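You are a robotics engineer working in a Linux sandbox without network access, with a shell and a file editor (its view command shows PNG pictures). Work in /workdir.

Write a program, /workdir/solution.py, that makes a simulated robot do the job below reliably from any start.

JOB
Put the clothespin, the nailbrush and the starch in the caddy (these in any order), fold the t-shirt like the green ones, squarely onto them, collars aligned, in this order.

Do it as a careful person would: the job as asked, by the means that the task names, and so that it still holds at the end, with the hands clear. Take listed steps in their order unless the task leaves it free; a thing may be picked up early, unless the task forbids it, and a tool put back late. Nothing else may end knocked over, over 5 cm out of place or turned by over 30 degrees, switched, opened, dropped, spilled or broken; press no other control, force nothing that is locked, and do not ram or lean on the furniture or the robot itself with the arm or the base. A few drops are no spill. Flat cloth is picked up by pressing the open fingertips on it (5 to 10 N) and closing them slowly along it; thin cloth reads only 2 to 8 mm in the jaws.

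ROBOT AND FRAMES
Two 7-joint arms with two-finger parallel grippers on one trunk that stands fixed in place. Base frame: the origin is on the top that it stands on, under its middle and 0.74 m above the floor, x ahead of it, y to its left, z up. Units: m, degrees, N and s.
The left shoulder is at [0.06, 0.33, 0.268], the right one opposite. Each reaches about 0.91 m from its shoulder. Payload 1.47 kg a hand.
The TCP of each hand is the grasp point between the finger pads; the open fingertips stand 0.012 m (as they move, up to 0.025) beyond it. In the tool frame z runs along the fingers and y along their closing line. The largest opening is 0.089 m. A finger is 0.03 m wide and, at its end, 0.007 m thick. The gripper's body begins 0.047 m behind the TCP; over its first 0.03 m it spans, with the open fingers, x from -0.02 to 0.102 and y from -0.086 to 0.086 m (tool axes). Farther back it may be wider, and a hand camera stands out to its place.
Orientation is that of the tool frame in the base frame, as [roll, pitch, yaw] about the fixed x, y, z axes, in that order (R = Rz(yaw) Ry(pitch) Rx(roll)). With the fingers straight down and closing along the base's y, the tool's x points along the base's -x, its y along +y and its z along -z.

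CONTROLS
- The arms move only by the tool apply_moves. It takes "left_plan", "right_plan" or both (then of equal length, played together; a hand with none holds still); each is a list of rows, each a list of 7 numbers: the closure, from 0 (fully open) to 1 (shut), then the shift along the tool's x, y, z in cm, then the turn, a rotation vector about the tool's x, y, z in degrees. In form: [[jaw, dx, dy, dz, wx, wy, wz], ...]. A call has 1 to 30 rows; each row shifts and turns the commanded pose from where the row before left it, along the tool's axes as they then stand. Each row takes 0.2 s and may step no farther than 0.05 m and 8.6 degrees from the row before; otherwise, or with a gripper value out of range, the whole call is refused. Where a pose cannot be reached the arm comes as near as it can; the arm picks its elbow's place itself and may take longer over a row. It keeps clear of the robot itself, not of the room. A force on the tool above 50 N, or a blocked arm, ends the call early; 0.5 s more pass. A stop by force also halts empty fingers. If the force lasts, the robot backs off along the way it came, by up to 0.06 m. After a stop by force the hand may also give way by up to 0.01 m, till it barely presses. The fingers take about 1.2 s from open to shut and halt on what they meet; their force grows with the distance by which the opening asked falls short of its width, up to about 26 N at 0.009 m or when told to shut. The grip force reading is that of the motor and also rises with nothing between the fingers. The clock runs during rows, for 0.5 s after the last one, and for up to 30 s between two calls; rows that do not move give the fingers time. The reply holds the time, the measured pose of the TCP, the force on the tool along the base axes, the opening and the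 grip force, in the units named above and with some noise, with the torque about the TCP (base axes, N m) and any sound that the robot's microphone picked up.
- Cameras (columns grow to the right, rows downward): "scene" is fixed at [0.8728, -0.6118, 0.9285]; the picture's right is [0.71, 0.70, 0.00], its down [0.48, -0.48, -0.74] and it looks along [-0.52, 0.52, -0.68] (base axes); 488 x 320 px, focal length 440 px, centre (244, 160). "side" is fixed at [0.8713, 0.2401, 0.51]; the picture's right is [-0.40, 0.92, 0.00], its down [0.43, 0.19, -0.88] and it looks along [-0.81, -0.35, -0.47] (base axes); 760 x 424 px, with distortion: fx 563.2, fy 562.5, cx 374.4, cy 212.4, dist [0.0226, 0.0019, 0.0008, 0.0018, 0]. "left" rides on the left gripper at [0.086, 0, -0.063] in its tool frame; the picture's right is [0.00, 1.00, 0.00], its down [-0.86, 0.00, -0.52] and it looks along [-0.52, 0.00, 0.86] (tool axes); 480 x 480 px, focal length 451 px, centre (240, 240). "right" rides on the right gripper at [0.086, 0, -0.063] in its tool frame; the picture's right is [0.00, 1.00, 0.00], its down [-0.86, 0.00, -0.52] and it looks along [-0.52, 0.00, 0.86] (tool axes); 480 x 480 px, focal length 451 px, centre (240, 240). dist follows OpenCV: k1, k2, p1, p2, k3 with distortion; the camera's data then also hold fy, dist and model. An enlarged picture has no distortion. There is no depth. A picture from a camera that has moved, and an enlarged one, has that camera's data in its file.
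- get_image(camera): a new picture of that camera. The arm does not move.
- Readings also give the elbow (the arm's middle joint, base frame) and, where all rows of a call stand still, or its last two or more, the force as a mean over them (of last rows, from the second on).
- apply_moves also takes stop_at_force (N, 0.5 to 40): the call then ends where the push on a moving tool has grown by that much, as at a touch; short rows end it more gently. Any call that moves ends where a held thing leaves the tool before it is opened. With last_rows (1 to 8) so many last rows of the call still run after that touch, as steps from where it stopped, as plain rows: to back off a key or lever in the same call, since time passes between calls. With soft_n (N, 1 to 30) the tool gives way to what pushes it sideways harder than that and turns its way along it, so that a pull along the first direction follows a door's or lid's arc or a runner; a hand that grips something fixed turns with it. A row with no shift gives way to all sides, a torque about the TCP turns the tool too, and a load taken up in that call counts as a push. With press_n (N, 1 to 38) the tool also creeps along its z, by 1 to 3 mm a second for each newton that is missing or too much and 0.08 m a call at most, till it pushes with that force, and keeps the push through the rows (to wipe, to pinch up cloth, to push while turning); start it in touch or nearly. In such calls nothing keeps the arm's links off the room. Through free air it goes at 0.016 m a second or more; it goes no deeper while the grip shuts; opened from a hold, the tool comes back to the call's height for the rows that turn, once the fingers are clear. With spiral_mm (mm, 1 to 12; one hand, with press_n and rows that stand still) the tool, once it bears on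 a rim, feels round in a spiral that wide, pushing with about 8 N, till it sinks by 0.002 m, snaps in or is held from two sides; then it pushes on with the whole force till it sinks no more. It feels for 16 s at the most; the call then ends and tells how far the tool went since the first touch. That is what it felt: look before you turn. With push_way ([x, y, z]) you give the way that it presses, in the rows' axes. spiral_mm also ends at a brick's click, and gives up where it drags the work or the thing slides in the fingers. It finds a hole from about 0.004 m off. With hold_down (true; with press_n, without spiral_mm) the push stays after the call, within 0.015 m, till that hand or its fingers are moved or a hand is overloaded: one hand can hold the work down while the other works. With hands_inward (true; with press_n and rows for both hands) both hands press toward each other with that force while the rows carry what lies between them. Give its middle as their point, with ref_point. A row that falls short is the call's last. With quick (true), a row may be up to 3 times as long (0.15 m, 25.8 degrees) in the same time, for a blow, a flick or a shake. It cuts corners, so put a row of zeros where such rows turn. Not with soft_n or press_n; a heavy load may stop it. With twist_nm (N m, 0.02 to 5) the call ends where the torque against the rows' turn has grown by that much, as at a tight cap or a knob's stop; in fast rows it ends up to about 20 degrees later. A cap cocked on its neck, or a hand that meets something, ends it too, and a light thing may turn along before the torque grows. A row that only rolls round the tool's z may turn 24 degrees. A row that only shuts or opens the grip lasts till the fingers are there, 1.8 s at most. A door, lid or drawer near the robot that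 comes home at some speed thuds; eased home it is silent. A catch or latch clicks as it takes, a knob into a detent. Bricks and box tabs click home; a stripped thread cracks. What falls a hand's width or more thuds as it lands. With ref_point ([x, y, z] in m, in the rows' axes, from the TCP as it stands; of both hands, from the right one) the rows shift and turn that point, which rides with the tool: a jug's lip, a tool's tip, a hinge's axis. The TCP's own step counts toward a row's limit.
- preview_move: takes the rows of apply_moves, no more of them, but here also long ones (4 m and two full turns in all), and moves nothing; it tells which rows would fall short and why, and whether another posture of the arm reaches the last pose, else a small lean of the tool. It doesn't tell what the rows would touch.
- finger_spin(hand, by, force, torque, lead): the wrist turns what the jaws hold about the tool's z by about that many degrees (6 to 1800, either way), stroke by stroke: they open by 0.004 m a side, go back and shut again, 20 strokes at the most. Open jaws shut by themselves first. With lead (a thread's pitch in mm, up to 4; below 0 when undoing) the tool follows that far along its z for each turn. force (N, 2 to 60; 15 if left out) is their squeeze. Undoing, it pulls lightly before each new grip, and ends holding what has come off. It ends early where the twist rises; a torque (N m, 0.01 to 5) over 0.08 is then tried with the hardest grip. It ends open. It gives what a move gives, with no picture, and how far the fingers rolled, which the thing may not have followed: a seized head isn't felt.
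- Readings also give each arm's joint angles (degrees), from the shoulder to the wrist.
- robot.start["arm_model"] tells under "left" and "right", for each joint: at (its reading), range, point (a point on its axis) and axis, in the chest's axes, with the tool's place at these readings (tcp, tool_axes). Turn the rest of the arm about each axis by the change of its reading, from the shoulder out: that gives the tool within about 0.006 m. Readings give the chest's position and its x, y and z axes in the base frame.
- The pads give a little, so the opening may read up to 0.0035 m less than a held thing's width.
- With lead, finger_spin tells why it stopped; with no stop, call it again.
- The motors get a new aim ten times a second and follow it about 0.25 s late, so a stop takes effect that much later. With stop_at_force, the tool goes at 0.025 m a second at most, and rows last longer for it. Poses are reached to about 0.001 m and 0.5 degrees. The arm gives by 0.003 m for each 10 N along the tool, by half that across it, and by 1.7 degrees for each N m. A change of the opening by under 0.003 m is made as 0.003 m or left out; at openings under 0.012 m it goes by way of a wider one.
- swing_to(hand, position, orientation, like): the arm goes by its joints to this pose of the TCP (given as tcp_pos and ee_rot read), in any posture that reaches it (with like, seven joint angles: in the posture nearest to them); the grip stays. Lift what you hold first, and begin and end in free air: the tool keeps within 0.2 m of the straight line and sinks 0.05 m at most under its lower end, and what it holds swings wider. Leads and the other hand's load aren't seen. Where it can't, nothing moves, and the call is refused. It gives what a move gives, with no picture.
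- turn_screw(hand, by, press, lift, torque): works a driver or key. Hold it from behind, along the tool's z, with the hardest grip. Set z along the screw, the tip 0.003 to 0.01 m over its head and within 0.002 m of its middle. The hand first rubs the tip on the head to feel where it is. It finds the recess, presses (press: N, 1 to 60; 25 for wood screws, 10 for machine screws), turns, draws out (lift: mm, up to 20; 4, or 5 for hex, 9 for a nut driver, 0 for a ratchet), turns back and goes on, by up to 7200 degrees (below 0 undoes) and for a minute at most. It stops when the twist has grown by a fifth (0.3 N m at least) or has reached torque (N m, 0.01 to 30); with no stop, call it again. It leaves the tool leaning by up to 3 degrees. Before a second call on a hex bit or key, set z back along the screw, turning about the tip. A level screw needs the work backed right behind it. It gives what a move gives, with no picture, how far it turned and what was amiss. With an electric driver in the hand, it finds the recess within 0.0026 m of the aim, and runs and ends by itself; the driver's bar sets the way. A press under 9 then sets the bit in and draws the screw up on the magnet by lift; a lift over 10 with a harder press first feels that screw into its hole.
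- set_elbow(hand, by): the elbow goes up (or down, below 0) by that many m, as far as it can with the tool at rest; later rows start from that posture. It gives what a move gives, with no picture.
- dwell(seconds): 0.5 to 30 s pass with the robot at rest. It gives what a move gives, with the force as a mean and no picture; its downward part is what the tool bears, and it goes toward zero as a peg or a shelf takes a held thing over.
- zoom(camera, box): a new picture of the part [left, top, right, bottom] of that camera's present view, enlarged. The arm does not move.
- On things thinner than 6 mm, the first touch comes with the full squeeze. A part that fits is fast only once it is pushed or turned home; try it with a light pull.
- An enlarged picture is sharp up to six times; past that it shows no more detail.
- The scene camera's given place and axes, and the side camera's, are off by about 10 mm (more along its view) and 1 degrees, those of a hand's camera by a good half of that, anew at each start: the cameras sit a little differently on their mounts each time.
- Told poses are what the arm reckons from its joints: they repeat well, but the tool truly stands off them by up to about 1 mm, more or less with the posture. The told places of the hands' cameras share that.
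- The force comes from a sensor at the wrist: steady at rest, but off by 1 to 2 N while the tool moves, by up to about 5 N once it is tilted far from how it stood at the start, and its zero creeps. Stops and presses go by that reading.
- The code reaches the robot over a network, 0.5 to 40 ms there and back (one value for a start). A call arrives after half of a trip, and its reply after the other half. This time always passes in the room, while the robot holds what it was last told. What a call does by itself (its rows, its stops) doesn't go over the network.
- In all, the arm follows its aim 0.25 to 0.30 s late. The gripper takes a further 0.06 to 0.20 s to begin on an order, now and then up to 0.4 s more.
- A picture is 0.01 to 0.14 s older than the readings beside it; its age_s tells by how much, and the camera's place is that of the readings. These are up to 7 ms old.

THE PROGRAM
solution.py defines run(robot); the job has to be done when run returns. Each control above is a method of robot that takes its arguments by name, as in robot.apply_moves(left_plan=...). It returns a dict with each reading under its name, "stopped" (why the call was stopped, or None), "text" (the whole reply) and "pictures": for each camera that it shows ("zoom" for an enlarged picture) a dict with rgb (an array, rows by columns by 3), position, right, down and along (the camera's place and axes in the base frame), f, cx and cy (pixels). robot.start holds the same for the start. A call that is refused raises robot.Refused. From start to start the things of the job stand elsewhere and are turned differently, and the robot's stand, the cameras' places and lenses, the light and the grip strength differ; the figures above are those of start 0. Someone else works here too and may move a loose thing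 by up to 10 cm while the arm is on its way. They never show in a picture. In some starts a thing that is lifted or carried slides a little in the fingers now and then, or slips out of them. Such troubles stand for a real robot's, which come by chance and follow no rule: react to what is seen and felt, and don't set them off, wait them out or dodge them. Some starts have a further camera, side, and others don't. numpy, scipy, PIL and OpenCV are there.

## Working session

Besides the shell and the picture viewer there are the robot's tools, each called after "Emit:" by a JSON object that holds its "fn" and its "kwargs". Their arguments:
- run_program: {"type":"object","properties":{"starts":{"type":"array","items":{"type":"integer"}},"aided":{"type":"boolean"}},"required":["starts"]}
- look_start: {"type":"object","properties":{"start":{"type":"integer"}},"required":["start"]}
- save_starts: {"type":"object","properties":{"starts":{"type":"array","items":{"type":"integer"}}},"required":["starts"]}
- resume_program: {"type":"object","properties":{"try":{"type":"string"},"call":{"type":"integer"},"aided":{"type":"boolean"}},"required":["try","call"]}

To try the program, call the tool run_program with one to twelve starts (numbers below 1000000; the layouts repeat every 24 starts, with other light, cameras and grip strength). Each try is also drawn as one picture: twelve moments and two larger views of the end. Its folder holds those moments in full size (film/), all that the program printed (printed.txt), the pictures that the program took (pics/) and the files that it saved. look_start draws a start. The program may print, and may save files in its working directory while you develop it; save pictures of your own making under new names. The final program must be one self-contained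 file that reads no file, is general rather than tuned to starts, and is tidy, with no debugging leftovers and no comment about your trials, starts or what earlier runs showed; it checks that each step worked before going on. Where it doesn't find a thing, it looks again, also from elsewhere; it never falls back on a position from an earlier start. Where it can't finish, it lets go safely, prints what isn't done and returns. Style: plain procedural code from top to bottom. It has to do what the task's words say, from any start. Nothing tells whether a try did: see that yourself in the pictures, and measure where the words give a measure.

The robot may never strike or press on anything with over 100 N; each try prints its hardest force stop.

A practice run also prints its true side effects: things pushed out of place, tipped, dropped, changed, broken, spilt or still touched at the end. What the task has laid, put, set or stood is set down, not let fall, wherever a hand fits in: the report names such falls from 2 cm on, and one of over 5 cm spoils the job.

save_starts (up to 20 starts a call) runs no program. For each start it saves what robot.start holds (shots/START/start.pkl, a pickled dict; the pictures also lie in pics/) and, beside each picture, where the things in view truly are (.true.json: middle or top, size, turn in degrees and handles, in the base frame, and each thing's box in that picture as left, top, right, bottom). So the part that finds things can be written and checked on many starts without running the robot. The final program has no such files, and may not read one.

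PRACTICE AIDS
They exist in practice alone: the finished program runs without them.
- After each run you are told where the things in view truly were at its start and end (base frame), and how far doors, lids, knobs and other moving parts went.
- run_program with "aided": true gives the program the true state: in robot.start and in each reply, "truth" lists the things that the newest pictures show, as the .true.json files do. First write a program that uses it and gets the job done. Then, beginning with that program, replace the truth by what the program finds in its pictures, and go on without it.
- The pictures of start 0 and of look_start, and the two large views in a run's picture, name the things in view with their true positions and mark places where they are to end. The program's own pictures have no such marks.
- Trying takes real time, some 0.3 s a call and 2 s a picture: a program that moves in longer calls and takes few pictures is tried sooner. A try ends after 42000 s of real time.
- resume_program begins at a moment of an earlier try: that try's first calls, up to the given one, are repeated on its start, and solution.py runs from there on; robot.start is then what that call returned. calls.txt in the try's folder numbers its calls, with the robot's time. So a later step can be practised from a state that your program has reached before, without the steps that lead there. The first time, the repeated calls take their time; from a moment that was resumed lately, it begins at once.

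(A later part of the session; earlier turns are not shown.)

```bash
cd /workdir && cat src/a_head.py src/b_move.py
```

```text
import contextlib
import heapq
import itertools

import cv2
import numpy as np
from scipy.ndimage import gaussian_filter1d, uniform_filter1d
from scipy.optimize import least_squares
from scipy.spatial.transform import Rotation

LEFT, RIGHT = HANDS = ("left", "right")
SHOULDER = {LEFT: np.array([0.06, 0.33]), RIGHT: np.array([0.06, -0.33])}
SHOULDER_Z = 0.268
MAST = np.array([-0.02, 0.0])
CAMERA_IN_TOOL = np.array([0.086, 0.0, -0.063])
FINGERS_DOWN = Rotation.from_euler("xyz", [180, 0, 180], degrees=True)
MAX_OPENING = 0.089
TIP = 0.025  # the fingertips stand this far beyond the TCP at small openings

# Length, width and height of the rigid things.
SIZE = {
    "starch": (0.066, 0.036, 0.026),
    "nailbrush": (0.078, 0.030, 0.024),
    "clothespin": (0.085, 0.022, 0.016),
    "caddy": (0.150, 0.135, 0.042),
    "pile": (0.218, 0.184, 0.038),
}
PILE_TOP = 0.042

# The robot, its last readings, the openings asked and the camera mount errors.
state = {}


# ---------------------------------------------------------------- geometry

def unit(v):
    return np.asarray(v, float) / max(np.linalg.norm(v), 1e-9)


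def direction(degrees):
    return np.array([np.cos(np.radians(degrees)), np.sin(np.radians(degrees))])


def angle_of(v):
    return np.degrees(np.arctan2(v[1], v[0]))


def left_of(v):
    return np.array([-v[1], v[0]])


def distance(a, b):
    return float(np.linalg.norm(np.asarray(a)[:2] - np.asarray(b)[:2]))


def box_along(points, axis):
    """Middle, length and width of the box round the points that lies along axis."""
    axes = np.array([axis, left_of(axis)])
    low, high = (points @ axes.T).min(0), (points @ axes.T).max(0)
    return (low + high) / 2 @ axes, *(high - low)


def tightest_axis(points):
    """The long direction of the smallest rectangle round the points."""
    _, (a, b), turn = cv2.minAreaRect(np.float32(points * 1000))
    return direction(turn if a > b else turn + 90)


def area_of(polygon):
    return cv2.contourArea(np.float32(polygon))


def depth_in(polygon, point):
    """Distance of the point from the polygon's edge, below zero outside."""
    return cv2.pointPolygonTest(np.float32(polygon * 1000), tuple(map(float, point[:2] * 1000)), True) / 1000


# ---------------------------------------------------------------- arm poses
# A pose is [x, y, z, yaw, lean x, lean y, opening]. The yaw is not wrapped, since the wrist cannot
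# turn through its stop; the jaws close across it and the camera sits on its back side. The lean is
# the way, in degrees, in which the fingers point off the vertical.

class NotDone(Exception):
    """A step could not be done."""


def attitude(pose):
    lean = Rotation.from_rotvec([pose[5], -pose[4], 0], degrees=True)
    return lean * Rotation.from_euler("z", pose[3], degrees=True) * FINGERS_DOWN


def fingers_of(pose):
    """The direction in which the fingers point."""
    lean = np.radians(np.hypot(*pose[4:6]))
    return np.append(np.sin(lean) * unit(pose[4:6]), -np.cos(lean))


def bearing(hand, point):
    """Direction from the shoulder to the point; the wrist's stop lies at this yaw."""
    angle = angle_of(np.asarray(point)[:2] - SHOULDER[hand])
    return (angle + 160) % 360 - 160


def pose_now(hand):
    readings = state["readings"]
    place = np.array(readings[hand + "_tcp_pos"], float)
    turn = Rotation.from_euler("xyz", readings[hand + "_ee_rot"], degrees=True)
    fingers = turn.apply([0, 0, 1])
    lean = unit(fingers[:2]) * np.degrees(np.arccos(np.clip(-fingers[2], -1, 1)))
    yaw = (attitude([0, 0, 0, 0, *lean]) * FINGERS_DOWN.inv()).inv() * turn * FINGERS_DOWN.inv()
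    yaw = yaw.as_rotvec(degrees=True)[2]
    wrist = readings[hand + "_joint angles"][6] * (1 if hand == LEFT else -1)
    yaw += 360 * np.round((bearing(hand, place) + 180 + wrist - yaw) / 360)
    return np.array([*place, yaw, *lean, state["opening"][hand]])


def arm_at(hand, pose):
    """The flange's place from the shoulder, the span from shoulder to wrist, and how far out the elbow stands."""
    fingers = fingers_of(pose)
    flange = pose[:3] - 0.247 * fingers - np.append(SHOULDER[hand], SHOULDER_Z)
    wrist = flange - 0.076 * unit(flange - (flange @ fingers) * fingers)
    span = np.linalg.norm(wrist)
    rise = np.arcsin(wrist[2] / span) + np.arccos(np.clip((span ** 2 - 0.0346) / (0.595 * span), -1, 1))
    return flange, span, 0.298 * np.cos(rise)


def in_reach(hand, pose):
    """True where the arm is neither stretched out nor has its elbow far behind the shoulder."""
    flange, span, elbow = arm_at(hand, pose)
    return 0.125 < span < 0.615 and np.hypot(*flange[:2]) > 0.188 and elbow > (-0.15 if hand == LEFT else -0.11)


def hover(hand, pose, rise):
    """The pose with the fingertips raised, leaning so that the elbow keeps off a wall behind the robot."""
    for lean in range(0, 40, 3):
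        raised = np.array([*pose[:4], pose[4] - lean, *pose[5:]])
        raised[:3] += TIP * (fingers_of(pose) - fingers_of(raised)) + (0, 0, rise)
        flange, _, elbow = arm_at(hand, raised)
        if elbow > -0.115 or not 12 < pose[3] - bearing(hand, SHOULDER[hand] + flange[:2]) < 348:
            break
    return raised


def pose_at(hand, point, z, yaw, opening, lean=(0, 0), leeway=84):
    """The pose with the fingertips at the point and height, leaning no more than the arm needs."""
    outward = unit(np.asarray(point) - SHOULDER[hand])
    for extra in sorted(range(-min(leeway, 60), leeway + 1, 3), key=abs):
        pose = np.array([*point, z, yaw, *(np.asarray(lean) + extra * outward), opening])
        pose[:3] -= TIP * fingers_of(pose)
        if in_reach(hand, pose):
            return pose
    raise NotDone(f"the {hand} hand does not reach {np.round(point, 2)}")


def pinch_pose(hand, point, z, yaw, opening, tilt=0):
    """A pose in which both fingertips come down at once: it leans only about the closing line."""
    point = MAST + max(distance(point, MAST), 0.104) * unit(point - MAST)
    changes = itertools.product(range(-36, 37, 3), range(-60, 61, 10))
    for extra, turn in sorted(changes, key=lambda change: abs(change[0]) + 0.4 * abs(change[1])):
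        rise = 0.015 * abs(np.sin(np.radians(tilt + extra)))
        pose = np.array([*point, z + rise, yaw + turn, *((tilt + extra) * direction(yaw + turn)), opening])
        pose[:3] -= TIP * fingers_of(pose)
        if in_reach(hand, pose) and 15 < pose[3] - bearing(hand, point) < 345:
            return pose
    raise NotDone(f"the {hand} hand does not reach {np.round(point, 2)}")


def wound(hand, point, yaw):
    """The same yaw, within the wrist's range."""
    return bearing(hand, point) + (yaw - bearing(hand, point)) % 360


def half_turns(hand, stations):
    """The half turns to add to the yaws of (point, yaw) stations to keep the wrist off its stop."""
    wrist = [yaw - bearing(hand, point) for point, yaw in stations]
    return 180 * round(1 - (max(wrist) + min(wrist)) / 360)


def eye_pose(hand, point, z, yaw):
    """The pose in which the hand's camera stands over the point and looks straight down."""
    pose = np.array([*point, z, wound(hand, point, yaw), *(-31 * direction(yaw)), MAX_OPENING])
    pose[:3] -= attitude(pose).apply(CAMERA_IN_TOOL)
    return pose


def changed(pose, rise=0.0, opening=None, shift=(0, 0)):
    return np.array([*(pose[:2] + shift), pose[2] + rise, *pose[3:6], pose[6] if opening is None else opening])


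# ---------------------------------------------------------------- moving

def row_between(a, b):
    back = attitude(a).inv()
    closure = np.clip(1 - b[6] / MAX_OPENING, 0, 1)
    return [float(v) for v in (closure, *back.apply(b[:3] - a[:3]) * 100, *(back * attitude(b)).as_rotvec(degrees=True))]


def move(*legs, step=0.045, **options):
    """Go through legs, each a dict of a pose for one hand or both. True if nothing ended the move early."""
    hands = [hand for hand in HANDS if any(hand in leg for leg in legs)]
    paths = {hand: [pose_now(hand)] for hand in hands}
    if step > 0.05:
        options["quick"] = True
    for leg in legs:
        ends = {hand: leg.get(hand, paths[hand][-1]) for hand in hands}
        gaps = {hand: ends[hand] - paths[hand][-1] for hand in hands}
        rows = max(max(np.linalg.norm(gap[:3]) / step,
                       (abs(gap[3]) + np.linalg.norm(gap[4:6])) / (20 if step > 0.05 else 8.2)) for gap in gaps.values())
        rows = max(1, int(np.ceil(rows)))
        for hand in hands:
            paths[hand] += [ends[hand] - np.append(gaps[hand][:6], 0) * k / rows for k in range(rows)[::-1]]
    for first in range(0, len(paths[hands[0]]) - 1, 30):
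        parts = {hand: path[first:first + 31] for hand, path in paths.items()}
        plans = {hand + "_plan": list(map(row_between, part, part[1:])) for hand, part in parts.items()}
        reply = state["readings"] = state["robot"].apply_moves(**plans, **options)
        state["opening"].update({hand: part[-1][6] for hand, part in parts.items()})
        report(reply, hands, len(parts[hands[0]]) - 1)  # DEV
        if reply["stopped"] or "short by" in reply["text"]:
            return False
    return True


def carry(*legs, **options):
    if not move(*legs, **options):
        raise NotDone(f"a move ended early ({state['readings']['stopped'] or 'out of reach'})")


def travel(hand, pose):
    """Take the hand to the pose through free air, with the elbow upright. True if it got there."""
    if tips_now(hand)[2] < 0.13:
        move({hand: hover(hand, pose_now(hand), 0.14 - tips_now(hand)[2])}, step=0.1)
    high, side = hover(hand, pose, max(0, 0.165 - pose[2])), 1 if hand == LEFT else -1
    heading = bearing(hand, high[:3] - 0.247 * fingers_of(high))
    upright = [-side * heading, -10, 0, 110, 0, 80, side * (high[3] - heading - 180)]
    try:
        state["readings"] = state["robot"].swing_to(hand=hand, position=high[:3].tolist(), like=list(map(float, upright)),
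                                                    orientation=attitude(high).as_euler("xyz", degrees=True).tolist())
        log("  swung", hand, np.round(upright), state["readings"][hand + "_joint angles"], state["readings"]["time_s"], state["readings"]["stopped"] or "", (pose_now(hand) - high)[:6].round(3))  # DEV
    except state["robot"].Refused:
        log("refused", hand, high.round(2))  # DEV
        move({hand: high}, stop_at_force=12)
    if state["readings"]["stopped"]:
        return False
    gap = np.abs(pose - pose_now(hand))
    return max(gap[:3].max(), gap[3:6].max() / 1000, gap[6]) < 0.003 or move({hand: pose})


def opening_of(hand):
    return state["readings"][hand + "_opening"]


def tips_now(hand):
    pose = pose_now(hand)
    return pose[:3] + TIP * fingers_of(pose)


def park(hand):
    side = 1 if hand == LEFT else -1
    travel(hand, pose_at(hand, (0.4, 0.45 * side), 0.22, 180 - 60 * side, MAX_OPENING))
```

```bash
cd /workdir && cat src/f_cloth.py
```

```text
# ---------------------------------------------------------------- handling cloth

JAWS = 0.034  # the opening for a pinch


def holding(hand):
    return state["opening"][hand] == 0 and opening_of(hand) > 0.0005


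def clear_of_things(point):
    """True where the fingers have room beside the caddy, the pile and the robot."""
    obstacles = [footprint(state["caddy"], "caddy"), footprint(state["pile"], "pile"), *robot_footprints()]
    return all(depth_in(obstacle, point) < -0.03 for obstacle in obstacles)


def with_room(point, way):
    """The first point from this one on, along the way, at which the fingers have room."""
    return next(filter(clear_of_things, (point + step * way for step in np.arange(0, 0.07, 0.004))), point)


def pinch(poses, force=6, leader=None, rows=2):
    """Come down on the cloth from above, press the open fingertips on it for some rows and close them."""
    tips = [pose[:3] + TIP * fingers_of(pose) for pose in poses.values()]
    if not all(tip[2] > 0.045 or clear_of_things(tip) for tip in tips):
        raise NotDone("there is no room for the fingers")
    for hand in HANDS:
        if not holding(hand) and (hand not in poses or leader not in (hand, None)):
            park(hand)
    for hand in sorted(HANDS, key=lambda hand: hand != leader):
        if hand in poses and not travel(hand, hover(hand, poses[hand], 0.025 if hand == leader else 0.11)):
            raise NotDone(f"the {hand} hand does not get to the cloth")
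    carry(poses)
    plans = {hand + "_plan": [[closure] + [0] * 6 for closure in [1 - pose[6] / MAX_OPENING] * rows + [1]]
             for hand, pose in poses.items()}
    state["readings"] = state["robot"].apply_moves(**plans, press_n=force)
    state["opening"].update({hand: 0 for hand in poses})
    report(state["readings"], list(poses), 3)  # DEV
    if not all(map(holding, poses)):
        release(poses)
        raise NotDone("a pinch missed the cloth")


def release(hands, shift=(0, 0)):
    """Open the fingers a little and draw them back out of the cloth."""
    if not hands:
        return
    opened = {hand: changed(pose_now(hand), opening=max(0.026, opening_of(hand) + 0.018)) for hand in hands}
    back = {hand: changed(pose, 0.03, shift=shift - 0.03 * fingers_of(pose)[:2])
            for hand, pose in opened.items()}
    move(opened, back, {hand: hover(hand, pose, 0.08) for hand, pose in back.items()})


def put_down():
    """Lower what cloth the hands hold onto the working place, and let go."""
    hands = [hand for hand in HANDS if holding(hand)]
    for hand in HANDS:
        if hand not in hands:
            move({hand: changed(pose_now(hand), 0.06, max(0.026, state["opening"][hand]))})
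            park(hand)
    if hands and max(tips_now(hand)[2] for hand in hands) > 0.04:
        for along, across, z in ((0.3, 0.04, 0.45), (0.2, -0.1 if len(hands) == 1 else 0.02, 0.06)):
            shift = placed(state["work"], (along, across)) - np.mean([tips_now(hand)[:2] for hand in hands], axis=0)
            move({hand: pose_at(hand, tips_now(hand)[:2] + shift, z, pose_now(hand)[3], 0, pose_now(hand)[4:6])
                  for hand in hands})
    release(hands)


def fetch_shirt(outline):
    """Bring the shirt to the working place with the left hand, from the pile or from wherever it lies."""
    spots = [(corner + outline.mean(0)) / 2 for corner in evenly(outline, 0.02)]
    point = max(spots, key=lambda spot: depth_in(outline, spot))
    z = 0.016 + PILE_TOP * (depth_in(footprint(state["pile"], "pile"), point) > -0.03)
    with contextlib.suppress(NotDone):
        pinch({LEFT: pinch_pose(LEFT, point, z, wound(LEFT, point, 240), 0.05)}, rows=8)
        carry({LEFT: pose_at(LEFT, point, 0.45, pose_now(LEFT)[3], 0)}, step=0.07)
    put_down()


def lean_apart(span):
    """The lean that keeps the cameras of two hands from touching when they face each other."""
    return np.clip(300 * (0.265 - span), 0, 27)


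def abreast(frame, along, z, span, lean=0):
    """Poses of both shut hands side by side across a frame, their cameras turned inward."""
    return {hand: pose_at(hand, placed(frame, (along, side * span / 2)), z, frame[2] + 180 - 90 * side, 0,
                          (lean, -side * lean_apart(span)) @ axes_of(frame))
            for hand, side in zip(HANDS, (1, -1))}


def tension():
    pull = np.subtract(state["readings"]["right_ft_force"], state["readings"]["left_ft_force"])
    return pull @ unit(tips_now(LEFT) - tips_now(RIGHT)) / 2


def stretch(frame, along, z, span, most):
    """Part the hands until the cloth between them is taut. Gives the span at which it just is."""
    taut = min(tension(), 1) + 0.9
    while tension() < taut:
        if span >= most:
            return span
        span = min(span + 0.03, most)
        carry(abreast(frame, along, z, span))
    return span - 0.015


def overview():
    """A view from high above the working place, and the shirt's outline in it."""
    work = state["work"]
    if tips_now(LEFT)[0] > tips_now(RIGHT)[0] + 0.1:
        travel(LEFT, changed(pose_now(LEFT), shift=(0, max(0, 0.25 - tips_now(LEFT)[1]))))
    park(RIGHT)
    for point in placed(work, [(0.225, 0.035), (0.225, 0.3), (0.225, -0.1)]):
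        travel(LEFT, eye_pose(LEFT, point, 0.66, work[2] + 90))
        view = look(LEFT)
        outline = shirt_outline(view)
        if outline is not None and distance(outline.mean(0), point) > 0.205:  # a part may be out of the picture
            view = look_down(LEFT, outline.mean(0), 0.6)
            outline = shirt_outline(view)
        t = truth(); log("truth", t and (t["own_corners"], t["neck"], t["lies_open"], t["top_z"]))  # DEV
        if outline is not None:
            return view, outline
    raise NotDone("the t-shirt is not to be seen")


# ---------------------------------------------------------------- spreading the shirt

# The directions in which the left and the right hand's corners stick out.
CORNERS = {"far and right": (0, -135), "left and far": (135, 0), "sleeves": (55, -55)}
# The hem's way down onto the working place: along, across, turn, height and lean.
# Laid crosswise, the hem is next taken with the hands swapped, which turns the shirt over.
HEM_WAYS = {
    "hem": [(0.505, 0, 0, 0.37, 0), (0.338, 0, 0, 0.22, 0), (0.15, 0, 0, 0.08, 5), (0.06, 0, 0, 0.03, 10),
            (0.02, 0, 0, 0.014, 10)],
    "crosswise": [(0.4, 0.07, 45, 0.46, 0), (0.25, 0.15, 90, 0.46, 0), (0.25, 0.15, 90, 0.21, 0),
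                  (0.25, 0.08, 90, 0.12, 0), (0.25, 0, 90, 0.035, 5), (0.25, -0.04, 90, 0.014, 5)],
}
# The hold that follows one which has not bared the hem.
NEXT_HOLD = {None: "ends", "ends": "far and right", "far and right": "left and far", "left and far": "far and right",
             "hem": "sleeves", "sleeves": "far and right", "crosswise": "left and far"}


def trailing_cuff(view, low, way):
    """Where to pinch the end of a hanging shirt that trails on the table: the cuff lies on the print's side."""
    outline, across = shirt_outline(view), -left_of(way)
    if outline is None or ((outline - low) @ way).max() < 0.03:
        raise NotDone("no end of the shirt trails on the table")
    tail, bias = evenly(outline, 0.002), 0.6
    marks = [patch for colour in ("teal", "sun") for patch in outlines(view, view["masks"][colour], 0.004)
             if depth_in(outline, patch.mean(0)) > -0.005]
    if marks:
        mark = np.average([patch.mean(0) for patch in marks], axis=0, weights=list(map(area_of, marks)))
        sides = (tail - mark)[np.abs((tail - mark) @ way) < 0.006] @ across
        bias = -1.3 if sides.min() + sides.max() > 0.02 else bias
    bias = V.pop("bias", bias)  # DEV
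    tail = tail[(tail - low) @ way > 0.8 * min(0.1, ((tail - low) @ way).max())]
    tip = tail[np.argmax(tail @ (way + bias * across))]
    if V.pop("deep", False): tip = tail.mean(0) - 0.012 * way + 0.015 * across  # DEV
    t = truth(); log("tail", tip.round(3), bias, t and t["own_corners"])  # DEV
    return tip + 0.016 * inward_at(outline, tip)[0]


def lay_between_hands(lift, span):
    """Lift the shirt with both hands, stretch it and draw it onto the table toward the robot."""
    work = state["work"]
    carry(*lift, abreast(work, 0.39, 0.38, span), step=0.08)
    span = stretch(work, 0.39, 0.38, span, 0.5)
    log("span", span)  # DEV
    carry(*(abreast(work, along, z, min(span, most)) for along, z, most in
            ((0.33, 0.29, 0.5), (0.19, 0.17, 0.37), (0.08, 0.07, 0.32), (0.035, 0.016, 0.28))))
    release(HANDS)


def lay_by_ends(outline, corner):
    """Hang the shirt by a corner and take its other end too. If these are the cuffs, that bares the hem."""
    work, inward = state["work"], inward_at(outline, corner)[0]
    point = corner + 0.016 * inward
    pinch({RIGHT: pinch_pose(RIGHT, point, 0.01, wound(RIGHT, point, angle_of(-inward)), JAWS)})
    top, middle, low = placed(work, [(0.26, 0.13), (0.255, 0.05), (0.245, -0.13)])
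    way, yaw = unit(top - low), work[2] + 270
    carry({RIGHT: changed(pose_now(RIGHT), 0.15)}, {RIGHT: pose_at(RIGHT, top, 0.54, yaw, 0)}, step=0.1)
    carry({RIGHT: pose_at(RIGHT, middle, 0.43, yaw, 0)},
          {RIGHT: pose_at(RIGHT, low, 0.24, yaw, 0, 15 * way), LEFT: eye_pose(LEFT, top - 0.04 * way, 0.5, work[2] + 90)})
    point = trailing_cuff(look(LEFT), low, way)
    if distance(point, low) < 0.11:
        raise NotDone("the hands would be in each other's way")
    short = max(0, 0.175 - distance(point, low))
    carry({RIGHT: pose_at(RIGHT, low + short * unit(low - point), 0.24 - short, yaw, 0, 25 * way)})
    pinch({LEFT: pinch_pose(LEFT, point, 0.008, angle_of(point - low + 0.1 * way), JAWS)})
    lay_between_hands([{LEFT: changed(pose_now(LEFT), 0.12, shift=0.04 * way)}], min(0.31, 2 * distance(point, low)))


def pinch_both(left, right, z):
    """Pinch at two points. Gives the frame across which the hands then stand, and their span."""
    span, ahead = distance(left, right), state["work"][2]
    taken = np.append((left + right) / 2, (angle_of(left - right) + 90 - ahead) % 360 - 180 + ahead)
    if span < 0.17 or abs(taken[2] - ahead) > 116:
        raise NotDone("the hands would be in each other's way")
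    leader = None if abs(taken[2] - ahead) < 40 else LEFT if taken[2] > ahead else RIGHT  # the near hand ducks first
    pinch({LEFT: pinch_pose(LEFT, left, z, taken[2] + 90, JAWS, -lean_apart(span)),
           RIGHT: pinch_pose(RIGHT, right, z, taken[2] + 270, JAWS, -lean_apart(span))}, leader=leader)
    return taken, span


def lay_by_corners(outline, angles):
    """Take two corners where they lie. Unless they are opposite ones of the shirt, that bares the hem."""
    corners = [outermost(outline, state["work"], angle) for angle in angles]
    ways = [inward_at(outline, corner)[0] for corner in corners]
    taken, span = pinch_both(*(with_room(corner + 0.024 * way, way) for corner, way in zip(corners, ways)), 0.008)
    hung, span = np.append(placed(state["work"], (0.39, 0)), state["work"][2]), min(span, 0.31)
    lay_between_hands([abreast(taken + (hung - taken) * share, 0, z, span)
                       for share, z in ((0, 0.1), (0.3, 0.28), (0.65, 0.42), (1, 0.46))], span)


def lay_by_hem(outline, hem, way_down):
    """Hang the shirt by the hem's corners and draw it onto the table, the collar trailing."""
    work, along = state["work"], unit(hem[1] - hem[0])
    ends = []
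    for end, inward in zip(hem, (along, -along)):
        covered = distance(*hem) < 0.285 and inward_at(outline, end)[1] > 0.41
        edge = last_inside(outline, end + (0.045 if covered else 0.018) * inward + 0.02 * left_of(along), -left_of(along))
        ends.append(with_room(edge + 0.012 * left_of(along), inward))
    right, left = sorted(ends, key=lambda point: in_frame(work, point) @ (0.45, 1))
    taken, span = pinch_both(left, right, 0.006)
    hung = np.append(placed(work, (0.555, 0)), work[2])
    carry(*(abreast(taken + (hung - taken) * share, 0, z, span)
            for share, z in ((0, 0.08), (0.25, 0.24), (0.6, 0.4), (1, 0.46))), step=0.07)
    if span < 0.262:
        span = stretch(hung, 0, 0.46, span, 0.278)
    carry(*(abreast(np.append(placed(work, place), work[2] + turn), 0, z, span, lean) for *place, turn, z, lean in way_down))
    release(HANDS, -0.012 * direction(work[2] + way_down[-1][2]))


def flat_frame(outline):
    """The shirt's frame if its body lies spread out at the working place, else None, and whether all of it does."""
    frame = fit_frame(outline, FLAT, state["work"])[0]
    body = covered_share(outline, frame, (0.035, 0.35), (-0.135, 0.135))
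    collar = covered_share(outline, frame, (0.35, 0.39), (-0.07, 0.07))
    shoulders = min(covered_share(outline, frame, (0.28, 0.345), (0.11 * side, 0.165 * side)) for side in (1, -1))
    log("flat", frame.round(3), "work", state["work"].round(3), "body", round(body, 2), "collar", round(collar, 2), "shoulders", round(shoulders, 2), neck_of(outline, frame))  # DEV
    if distance(frame, state["work"]) > 0.06 or abs(frame[2] - state["work"][2]) > 15 or body < 0.92 or collar < 0.7:
        return None, False
    neck = neck_of(outline, frame)
    return toward(on_near_end(outline, frame), neck), neck is not None and body > 0.97 and shoulders > 0.85


def corner_to_hang_by(view, outline, mishaps):
    """A corner that the right hand can take, another one after repeated mishaps, or None."""
    corners = [corner for corner in free_corners(view, outline)
               if clear_of_things(corner) and distance(corner, SHOULDER[RIGHT]) < 0.71]
    return corners[mishaps // 2 % len(corners)] if corners else None


def hem_to_lay_by(view, outline, frame):
    """The ends of the hem as its stitches show them, or else as the spread body does, or None."""
    hem = find_hem(view, outline)
    if hem is None and frame is not None:
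        return [last_inside(outline, placed(frame, (0.06, 0.13 * side)), direction(frame[2] + 180 - 25 * side))
                for side in (1, -1)]
    return hem


def spread_shirt():
    """Lay the shirt out flat and face down at the working place. Gives its frame and outline."""
    holds, mishaps = [None], 0
    while True:
        tag(f"o{len(holds) - 1}")  # DEV
        view, outline = overview()
        frame, all_out = flat_frame(outline)
        face_up = frame is not None and shows_print(view)
        face_up = face_up or all_out and V.pop("flip", False)  # DEV
        if all_out and not face_up:
            return frame, outline
        if state["holds left"] == 0:
            raise NotDone("the t-shirt does not come to lie flat")
        if time.time() - state["t0"] > V["limit"]: raise SystemExit  # DEV
        state["holds left"] -= 1
        hem = hem_to_lay_by(view, outline, frame)
        if face_up and mishaps < 2:
            hold = "crosswise"
        elif hem and holds[-2:] != ["hem", "hem"] and mishaps < 2:
            hold = "hem"
        else:
            hold = "ends" if mishaps else NEXT_HOLD[holds[-1]]
        tag(f"{hold.replace(' and ', '')}{len(holds) - 1}")  # DEV
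        try:
            if hold in HEM_WAYS:
                lay_by_hem(outline, hem, HEM_WAYS[hold])
            elif hold in CORNERS:
                lay_by_corners(outline, CORNERS[hold])
            elif (corner := corner_to_hang_by(view, outline, mishaps)) is not None:
                lay_by_ends(outline, corner)
            else:
                fetch_shirt(outline)
                hold = None
            mishaps = 0
        except NotDone:
            mishaps += 1
            put_down()
        holds.append(hold)


# ---------------------------------------------------------------- folding

def fold_over(poses, landings, end_height, turns=(0, 0)):
    """Pinch the cloth with the hands in these poses and carry it on arcs to their landing points."""
    with contextlib.suppress(NotDone):
        pinch(poses)
        legs = [{} for _ in range(7)]
        for hand, turn in zip(poses, turns):
            point, pose = tips_now(hand)[:2], pose_now(hand)
            way, radius = unit(landings[hand] - point), distance(point, landings[hand]) / 2
            for leg, share in zip(legs, np.linspace(0, 1, 8)[1:]):
                z = 0.008 + (end_height - 0.008) * share + 0.72 * radius * np.sin(np.pi * share)
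                leg[hand] = pose_at(hand, point + radius * (1 - np.cos(np.pi * share)) * way, z, pose[3] + turn * share,
                                    0, pose[4:6] - share * (25 + pose[4:6] @ way) * way)
        carry(*legs)
    release([hand for hand in poses if state["opening"][hand] == 0])


def fold_side(outline, frame, side):
    """Fold a side of the face-down shirt in, farther at the hem, whose flap will give. Gives the new outline."""
    far, near = HANDS[::side]
    outward = side * axes_of(frame)[1]
    for _ in range(4):
        local = in_frame(frame, outline) * (1, side)
        sleeve = outline[np.argmax(local[:, 1] - (local[:, 0] < 0.22))]
        hem = last_inside(outline, placed(frame, (0.05, 0)), outward)
        crease = 0.098 - 0.003 * side - np.clip(0.17 * (0.245 - (sleeve - frame[:2]) @ outward), 0, 0.009)
        log("side", side, "hem", in_frame(frame, hem).round(3), "sleeve", in_frame(frame, sleeve).round(3), "crease", round(crease, 3))  # DEV
        poses, landings = {}, {}
        for hand, point, line, lead in ((near, hem - 0.014 * outward, 0.082, 0.01), (far, sleeve - 0.017 * outward, crease, 0)):
            if (point - frame[:2]) @ outward > 0.103:
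                point = with_room(point, -outward)
                poses[hand] = pinch_pose(hand, point, 0.006, frame[2] + 180, JAWS)
                landings[hand] = point - 2 * ((point - frame[:2]) @ outward - line) * outward + lead * direction(frame[2])
        if not poses:
            return outline
        fold_over(poses, landings, 0.016)
        outline = overview()[1]
        if covered_share(outline, frame, (0.04, 0.36), (-0.055, 0.055)) < 0.95:
            raise NotDone("the t-shirt has slipped out of shape")
        local = in_frame(toward(frame, neck_of(outline, frame)), evenly(outline, 0.002))  # DEV
        bins = [local[np.abs(local[:, 0] - s) < 0.02, 1] for s in np.arange(0.03, 0.4, 0.04)]  # DEV
        log("strip", toward(frame, neck_of(outline, frame)).round(3), "s", local[:, 0].min().round(3), local[:, 0].max().round(3), [(int(b.min() * 1000), int(b.max() * 1000)) for b in bins if len(b)])  # DEV
    raise NotDone("a side of the t-shirt does not stay folded in")


def fold_across(outline, frame):
    """Fold the hem's end of the strip over toward the collar. Gives the outline that it then has."""
    for _ in range(3):
        local, poses, landings = in_frame(frame, outline), {}, {}
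        for hand, side in zip(HANDS, (1, -1)):
            inward = direction(-45 * side)
            point = local[np.argmin(local @ inward)] + 0.019 * inward
            poses[hand] = pinch_pose(hand, placed(frame, point), 0.008, frame[2] + 180 + 52 * side, JAWS, 15)
            landings[hand] = placed(frame, (2 * (local[:, 0].max() - 0.243) - point[0], point[1]))
            log("corner", point.round(3))  # DEV
        fold_over(poses, landings, 0.022, (35, -35))
        outline = hull_of(shirt_outline(overview()[0], 0.01))
        _, length, width = box_along(outline, direction(frame[2]))
        log("bundle", round(length, 3), round(width, 3), round(area_of(outline) / length / width, 3))  # DEV
        if length < 0.38:
            break
    if not (0.19 < length < 0.245 and 0.157 < width < 0.21 and area_of(outline) > 0.82 * length * width):
        raise NotDone("the folded t-shirt is not of the pile's size")
    return outline


def fold_shirt():
    """Spread and fold the shirt at the working place. Gives its frame, on the spine, and its outline."""
    frame, outline = spread_shirt()
    for side in (1, -1):
        tag(f"side{(3 - side) // 2}")  # DEV
        outline = fold_side(outline, frame, side)
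        neck = neck_of(outline, frame)
        if neck is None:
            raise NotDone("the collar does not show")
        frame = toward(frame, neck)
    tag("cross")  # DEV
    frame = toward(on_near_end(outline, frame), neck)
    outline = fold_across(outline, frame)
    return toward(on_near_end(outline, frame), neck), outline
```

```bash
cd /workdir && cat src/e_shapes.py src/h_run.py src/dev.py src/x021.py
```

```text
# ---------------------------------------------------------------- shapes of the shirt and the pile
# A frame is [x, y, angle]. A shirt's frame stands on the middle of its near end and points to the collar.

def mirrored(half):
    half = np.array(half)
    return np.vstack([half * (1, -1), half[::-1]])


FLAT = mirrored([(0, 0.156), (0.24, 0.161), (0.228, 0.2), (0.312, 0.253), (0.379, 0.135), (0.412, 0.066),
                 (0.425, 0.053), (0.414, 0.01)])
FOLDED = mirrored([(0, 0.084), (0.198, 0.092), (0.208, 0.06), (0.218, 0.05), (0.208, 0.01)])


def axes_of(frame):
    return np.array([direction(frame[2]), direction(frame[2] + 90)])


def placed(frame, points):
    return frame[:2] + np.asarray(points) @ axes_of(frame)


def in_frame(frame, points):
    return (points - frame[:2]) @ axes_of(frame).T


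def evenly(outline, step):
    """The outline, anticlockwise, as points at equal steps."""
    if cv2.contourArea(np.float32(outline), True) < 0:
        outline = outline[::-1]
    ring = np.vstack([outline, outline[:1]])
    gone = np.append(0, np.cumsum(np.linalg.norm(np.diff(ring, axis=0), axis=1)))
    return np.column_stack([np.interp(np.arange(0, gone[-1], step), gone, ring[:, k]) for k in (0, 1)])


def gaps_to(polygon, points):
    """Distances of the points from the polygon's edge."""
    edges = np.roll(polygon, -1, 0) - polygon
    offsets = points[:, None] - polygon
    share = np.clip((offsets * edges).sum(2) / ((edges ** 2).sum(1) + 1e-12), 0, 1)
    return np.linalg.norm(offsets - share[..., None] * edges, axis=2).min(1)


def depths_in(convex, points):
    """How deep the points lie in an anticlockwise convex polygon, below zero outside."""
    inward = np.array([left_of(unit(edge)) for edge in np.roll(convex, -1, 0) - convex])
    return (points @ inward.T - (convex * inward).sum(1)).min(1)


def fit_frame(outline, shape, guess):
    """The frame near the guess in which the shape matches the outline, and the mean gap that is left."""
    points, frame = evenly(outline, 0.006), np.array(guess, float)
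    for softness in (0.02, 0.004):
        frame = least_squares(lambda f: gaps_to(shape, in_frame(f, points)), frame, loss="cauchy",
                              f_scale=softness, x_scale=(0.01, 0.01, 3)).x
    return frame, gaps_to(shape, in_frame(frame, points)).mean()


def folded_frame(outline):
    """The frame of a folded shirt, told by the collar's two tips."""
    middle, axis = box_along(outline, tightest_axis(outline))[0], angle_of(tightest_axis(outline))
    guesses = [(*(middle - 0.109 * direction(turn)), turn) for turn in axis + np.arange(0, 360, 90)]
    return np.array(min(guesses, key=lambda guess: fit_frame(outline, FOLDED, guess)[1]))


def covered_share(outline, frame, along, across):
    """How much of a rectangle in the frame lies within the outline."""
    spots = placed(frame, list(itertools.product(np.linspace(*along, 14), np.linspace(*across, 14))))
    return np.mean([depth_in(outline, spot) > 0 for spot in spots])


def last_inside(outline, point, way):
    """Where the line from a point within the outline leaves it."""
    while depth_in(outline, point) > 0:
        point = point + 0.001 * way
    return point


def neck_of(outline, frame):
    """The point midway between the collar's two tips, or None where they do not stand out."""
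    local = in_frame(frame, evenly(outline, 0.001))
    acrosses = np.arange(-0.12, 0.1201, 0.002)
    reach = np.array([local[np.abs(local[:, 1] - across) < 0.004, 0].max(initial=-1) for across in acrosses])
    reach = np.maximum(reach, reach.max() - 0.04)
    rises = sum(np.roll(reach, 25 * side) - (np.roll(reach, 13 * side) + np.roll(reach, 35 * side)) / 2 for side in (1, -1))
    rises = np.where(np.abs(acrosses) < 0.051, gaussian_filter1d(rises, 1.5), 0)
    k = rises.argmax()
    return placed(frame, ((reach[k - 25] + reach[k + 25]) / 2, acrosses[k])) if rises[k] > 0.011 else None


def toward(frame, neck):
    """The frame turned so that it points at the neck."""
    return frame if neck is None else np.append(frame[:2], angle_of(neck - frame[:2]))


def on_near_end(outline, frame):
    """The frame moved to the middle of the outline's near end."""
    inside = placed(frame, (in_frame(frame, outline)[:, 0].min() + 0.05, 0))
    ahead, left = axes_of(frame)
    middle = (last_inside(outline, inside, left) + last_inside(outline, inside, -left)) / 2
    ends = [last_inside(outline, middle + across * left, -ahead) for across in (-0.055, -0.03, 0.03, 0.055)]
    return np.append(np.mean(ends, axis=0), frame[2])


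def inward_at(outline, tip):
    """The direction from a corner into the cloth, and the share of a small disc round it that is cloth."""
    disc = [radius * direction(turn) for radius in (0.012, 0.019, 0.025) for turn in range(0, 360, 6)]
    cloth = [step for step in disc if depth_in(outline, tip + step) > 0]
    return unit(np.sum(cloth, axis=0) if cloth else outline.mean(0) - tip), len(cloth) / len(disc)


def stitch_scores(view, points):
    """For points of an outline, a millimetre apart, how dark a line of stitches runs 12 mm inside it."""
    ahead = np.roll(points, -12, 0) - np.roll(points, 12, 0)
    inward = ahead[:, ::-1] * (-1, 1) / np.linalg.norm(ahead, axis=1)[:, None]
    band = points + np.arange(0, 0.02, 0.001)[:, None, None] * inward
    place, axes = camera(view)
    rays = (np.dstack([band, np.full(band.shape[:2], 0.004)]) - place) @ axes
    pixels = np.float32(rays[..., :2] / rays[..., 2:] * view["f"] + (view["cx"] - 0.5, view["cy"] - 0.5))
    light = cv2.remap(np.log(np.float32(view["rgb"][..., 1]) + 5), pixels, None, cv2.INTER_CUBIC)
    light = uniform_filter1d(light, 50, axis=1, mode="wrap")
    return np.max([np.minimum(light[k - 5:k - 3].mean(0), light[k + 4:k + 6].mean(0)) - light[k - 1:k + 2].mean(0)
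                   for k in range(9, 14)], axis=0)


def stitched_edges(view, outline):
    """The outline's runs without a sharp turn, anticlockwise, as (start, end, length, stitch score)."""
    points = evenly(gaussian_filter1d(outline, 1.5, axis=0, mode="wrap"), 0.001)
    scores, edges = stitch_scores(view, points), []
    corners = cv2.approxPolyDP(np.float32(points * 1000), 4, True)[:, 0] / 1000
    corners = sorted(np.linalg.norm(points - corner, axis=1).argmin() for corner in corners)
    for first, last in itertools.permutations(corners, 2):
        run = np.arange(first, last + len(points) * (last < first) + 1) % len(points)
        if 70 < len(run) < 335 and len(run) < 1150 * distance(points[first], points[last]):
            slopes = np.unwrap(angle_of((points[run[20:]] - points[run[:-20]]).T), period=360)
            if np.abs(slopes[20:] - slopes[:-20]).max() < 28 and np.ptp(slopes) < 50:
                edges.append((points[first], points[last], len(run) / 1000, np.median(scores[run][20:-20])))
    return edges


def find_hem(view, outline):
    """The two ends of the hem where it is a part of the outline, or None."""
    hems = [(a, b) for a, b, length, score in stitched_edges(view, outline)
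            if length > 0.25 and score > (0.018 if 0.295 < length < 0.325 else 0.03)]
    return max(hems, key=lambda ends: distance(*ends), default=None)


def hull_of(outline):
    return evenly(cv2.convexHull(np.float32(outline))[:, 0], 0.002)


def corners_of(outline):
    return cv2.convexHull(cv2.approxPolyDP(np.float32(outline * 1000), 4, True))[:, 0] / 1000


def free_corners(view, outline):
    """The outline's corners, first those that are sharp, end a cuff and lie near the right arm."""
    cuff_ends = [end for *ends, length, score in stitched_edges(view, outline)
                 if length < 0.103 and 0.035 < score < 0.115 for end in ends]
    return sorted(corners_of(outline), key=lambda corner: (
        inward_at(outline, corner)[1] + 0.25 * distance(corner, SHOULDER[RIGHT])
        - 0.15 * any(distance(corner, end) < 0.012 for end in cuff_ends)))


def outermost(outline, frame, angle):
    """The corner that sticks out most in this direction of the frame."""
    return max(corners_of(outline), key=lambda corner: (
        corner @ direction(frame[2] + angle) - 0.15 * inward_at(outline, corner)[1]))


def shows_print(view):
    return bool([found for found in outlines(view, view["masks"]["teal"], 0.004)
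                 if area_of(found) > 0.002 and depth_in(shirt_outline(view), found.mean(0)) > 0])


# ---------------------------------------------------------------- room to work in

def table_outline(views):
    patches = [outlines(view, cv2.erode(view["masks"]["table"], np.ones((5, 5))), 0.0) for view in views]
    points = np.vstack([patch for found in patches for patch in found if area_of(patch) > 0.02])
    return cv2.approxPolyDP(cv2.convexHull(np.float32(points * 1000)), 3, True)[:, 0] / 1000


def footprint(thing, name):
    corners = np.array([(1, 1), (-1, 1), (-1, -1), (1, -1)]) * SIZE[name][:2] / 2
    return placed(np.append(thing["middle"], angle_of(thing["axis"])), corners)


def robot_footprints():
    ring = np.array([direction(turn) for turn in range(0, 360, 20)])
    return [MAST + 0.05 * ring, *(base + 0.065 * ring for base in SHOULDER.values())]


def plan_room():
    """Where the spread shirt lies best, and the shift of the caddy that makes room for it."""
    table, bases = state["table"], np.array([SHOULDER[LEFT], SHOULDER[RIGHT]])
    fixed = [footprint(state["pile"], "pile"), *robot_footprints()]
    rim, caddy_rim = evenly(FLAT, 0.02), evenly(footprint(state["caddy"], "caddy"), 0.03)
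    swept_area = np.vstack([rim, rim + (0.06, 0), *(rim[::3] * (1, share) for share in (0.2, 0.45, 0.7))])

    def faults(plan):
        caddy = footprint(state["caddy"], "caddy") + plan[3:]
        cloth, swept = placed(plan, rim), placed(plan, swept_area)
        hem = placed(plan, [(0.012, across) for across in (0.14, 0.06, -0.06, -0.14)])
        cuffs = placed(plan, [(0.3, 0.25), (0.3, -0.25)])
        return np.maximum(0, np.concatenate([
            depths_in(caddy, swept) + 0.03,
            0.1 * (depths_in(caddy, swept) + 0.075),
            *(depths_in(obstacle, swept) + 0.02 for obstacle in fixed),
            *(3 * (depths_in(obstacle, caddy_rim + plan[3:]) + 0.025) for obstacle in fixed),
            3 * (0.015 - depths_in(table, caddy)),
            0.5 * (0.015 - depths_in(table, cloth)),
            3 * (0.03 - depths_in(table, np.vstack([hem, cuffs]))),
            4 * (0.13 - np.linalg.norm(hem - MAST, axis=1)),
            0.1 * (0.17 - np.linalg.norm(hem - MAST, axis=1)),
            2 * (0.16 - np.linalg.norm(hem[[0, -1]] - bases, axis=1)),
            [0.007 * abs(plan[2]), 0.15 * abs(plan[1]), 0.015 * np.linalg.norm(plan[3:])]]))

    fits = [least_squares(faults, (0.13, 0.01, 1, *shift), x_scale=(0.01, 0.01, 3, 0.01, 0.01), max_nfev=40)
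            for shift in ((0, -0.01), (-0.05, -0.12), (0, -0.25))]
    plan = min(fits, key=lambda fit: fit.cost).x
    return plan[:3], plan[3:]


# ---------------------------------------------------------------- the job

DOCK = np.array([0.385, 0.3])  # about here both hands reach over the pile


def make_room():
    """Choose the working place and slide the caddy off it. Stops before that if the pile cannot be fetched."""
    next_push(DOCK, 180, robot_footprints(), 0, [])
    state["work"], shift = plan_room()
    log("room", state["work"].round(3), shift.round(3))  # DEV
    slide_caddy(state["caddy"]["middle"] + shift)


def bring_pile(frame, outline):
    """Only the left hand reaches the pile where it stands, so slide it next to the folded shirt."""
    look_at_pile([state["pile"]["middle"], *PILE_LOOKOUTS])
    pile = state["pile"]
    state.setdefault("pile home", (pile["middle"], pile["frame"][2]))
    breadth = (footprint(pile, "pile") - pile["middle"])[:, 1].max()
    bundle = footprint(dict(middle=placed(frame, (0.11, 0)), axis=direction(frame[2])), "pile")
    heading = np.clip(state["pile home"][1] % 360, 163, 197)
    push_pile(np.array([DOCK[0], outline[:, 1].max() + 0.07 + breadth]), heading, bundle)


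def clear_pile():
    """Take the shirt off the pile if it lies there, and slide the pile back to where it stood."""
    put_down()
    if "pile home" in state:
        outline = overview()[1]
        for _ in range(3):
            if depths_in(footprint(state["pile"], "pile"), outline).max() < 0:
                break
            fetch_shirt(outline)
            outline = overview()[1]
        look_at_pile([state["pile"]["middle"], *PILE_LOOKOUTS])
        push_pile(*state["pile home"], hull_of(outline)[::15])


def stack_shirt():
    """Fold the shirt onto the pile, anew where it comes out badly. Gives what is amiss in the end, or None."""
    state["holds left"] = 26
    for tries_left in (2, 1, 0):
        try:
            frame, outline = fold_shirt()
            watch([*outline.mean(0), 0.02], 0.17)  # DEV
            tag("dock")  # DEV
            bring_pile(frame, outline)
            tag("lay")  # DEV
            lay_on_pile(frame, outline)
        except NotDone as mishap:
            fault = str(mishap)
        else:
            fault = fault_on_pile()
            log("fault", fault)  # DEV
            fault = "forced" if V.pop("redo", False) else None if V.get("keep") else fault  # DEV
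            if fault is None or tries_left == 0:
                tag("home")  # DEV
                push_pile(*state["pile home"])
                return fault
        tag("undo")  # DEV
        clear_pile()
    return fault


def let_go():
    """Lower whatever the hands still hold until it bears, and take them out of the way."""
    for hand in HANDS:
        if opening_of(hand) > state["opening"][hand] + 0.002:
            move({hand: changed(pose_now(hand), -tips_now(hand)[2])}, stop_at_force=5)
            release([hand])
        park(hand)


def attempt(step, *arguments):
    """Do a step. Gives what is amiss after it, or None."""
    try:
        return step(*arguments)
    except (NotDone, state["robot"].Refused) as mishap:
        log(traceback.format_exc())  # DEV
        let_go()
        return str(mishap)
    except (Exception, SystemExit):  # DEV
        log(traceback.format_exc())  # DEV
        state["stop"] = True; return "dev"  # DEV


def run(robot):
    state.clear()
    state.update(robot=robot, readings=robot.start, opening={hand: MAX_OPENING for hand in HANDS},
                 mount={hand: np.zeros(6) for hand in HANDS}, greys={hand: np.zeros((0, 3)) for hand in HANDS})
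    variants(robot)  # DEV
    tag("survey")  # DEV
    fault = attempt(survey)
    tag("items")  # DEV
    fault = fault or attempt(fill_caddy)
    if fault:
        print(f"Not done: the caddy is not filled and the t-shirt is not folded, since {fault}.")
        return
    home = state["caddy"]["middle"]
    tag("room")  # DEV
    fault = attempt(make_room) or attempt(stack_shirt)
    if fault:
        print(f"Not done: the t-shirt does not lie neatly on the pile in its place, since {fault}.")
    tag("back")  # DEV
    if state.get("stop"): return  # DEV
    if not fault: fault_on_pile()  # DEV
    park(LEFT)
    fault = attempt(slide_caddy, home)
    if fault:
        print(f"Not done: the caddy is not back in its place, since {fault}.")
    park(RIGHT)
import os, pickle, time, traceback
def log(*a):
    with open('log.txt','a') as f: print(*a,file=f)
def startno(): return int(os.getcwd().split('start')[-1].split('_')[0])
def truth(name='yellow t-shirt'):
    return state.setdefault('truth',{}).get(name)
def keep_truth(r):
    for t in r.get('truth') or []: state.setdefault('truth',{})[t['name']]=t
    g=[(t['centre'],t['yaw']) for t in r.get('truth') or [] if 'green' in t['name']]
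    if g: state['greens']=g
def report(r,hs,n):
    t=time.time(); dt=t-state.get('clock',t); state['clock']=t
    log(f"  [{state.get('tag','')}] rows {n} t {r['time_s']} real {dt:.0f}",*[f"{h[0]} {tips_now(h).round(3).tolist()} {pose_now(h)[3:6].round().astype(int).tolist()} F{r[h+'_ft_force']} o{r[h+'_opening']} g{r[h+'_gripper_force']} e{r[h+'_elbow'][0]:.2f}" for h in hs],r['stopped'] or '',*[l[:260] for l in r['text'].split('\n') if 'short' in l or 'sound' in l.lower()])
def save(r,name):
    state['n']=state.get('n',0)+1
    pickle.dump(dict(r,state={k:v for k,v in state['readings'].items() if k not in('pictures','truth','arm_model')},mount=state['mount']),open(f"{state['n']:02d}_{state.get('tag','')}_{name}.pkl",'wb'))
class Spy:
    def __init__(s,r): s.r=r
    def __getattr__(s,k): return getattr(s.r,k)
    def get_image(s,camera):
        r=s.r.get_image(camera=camera); keep_truth(r); save(r,camera); return r
def _told(s,*a): Exception.__init__(s,*a); log("NOTDONE",*a) if "does not reach" not in a[0] or state.get("tag") not in ("dock","home","room","undo") else 0
NotDone.__init__=_told
def watch(c,half,name=''):
    for cam in ('scene','side'):
        p=state['robot'].start['pictures'].get(cam)
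        if p is None: continue
        d=np.array(c)-p['position']; z=d@p['along']; u=d@p['right']/z*p['f']+p['cx']; v=d@p['down']/z*p['f']+p['cy']; k=half/z*p['f']
        H,W=p['rgb'].shape[:2]; box=[int(max(0,u-k)),int(max(0,v-k)),int(min(W,u+k)),int(min(H,v+k))]
        if box[2]-box[0]>20 and box[3]-box[1]>20:
            try: r=state['robot'].zoom(camera=cam,box=box); keep_truth(r); save(r,name+cam)
            except state['robot'].Refused as e: log('refused',e)
def tag(t): state['tag']=t
V = {}
V = {}
def variants(robot):
    keep_truth(robot.start); state["t0"] = time.time(); state["robot"] = Spy(robot)
    V.update(limit=11000, flip=startno() in (823, 830, 818, 831))
    log(V)
```

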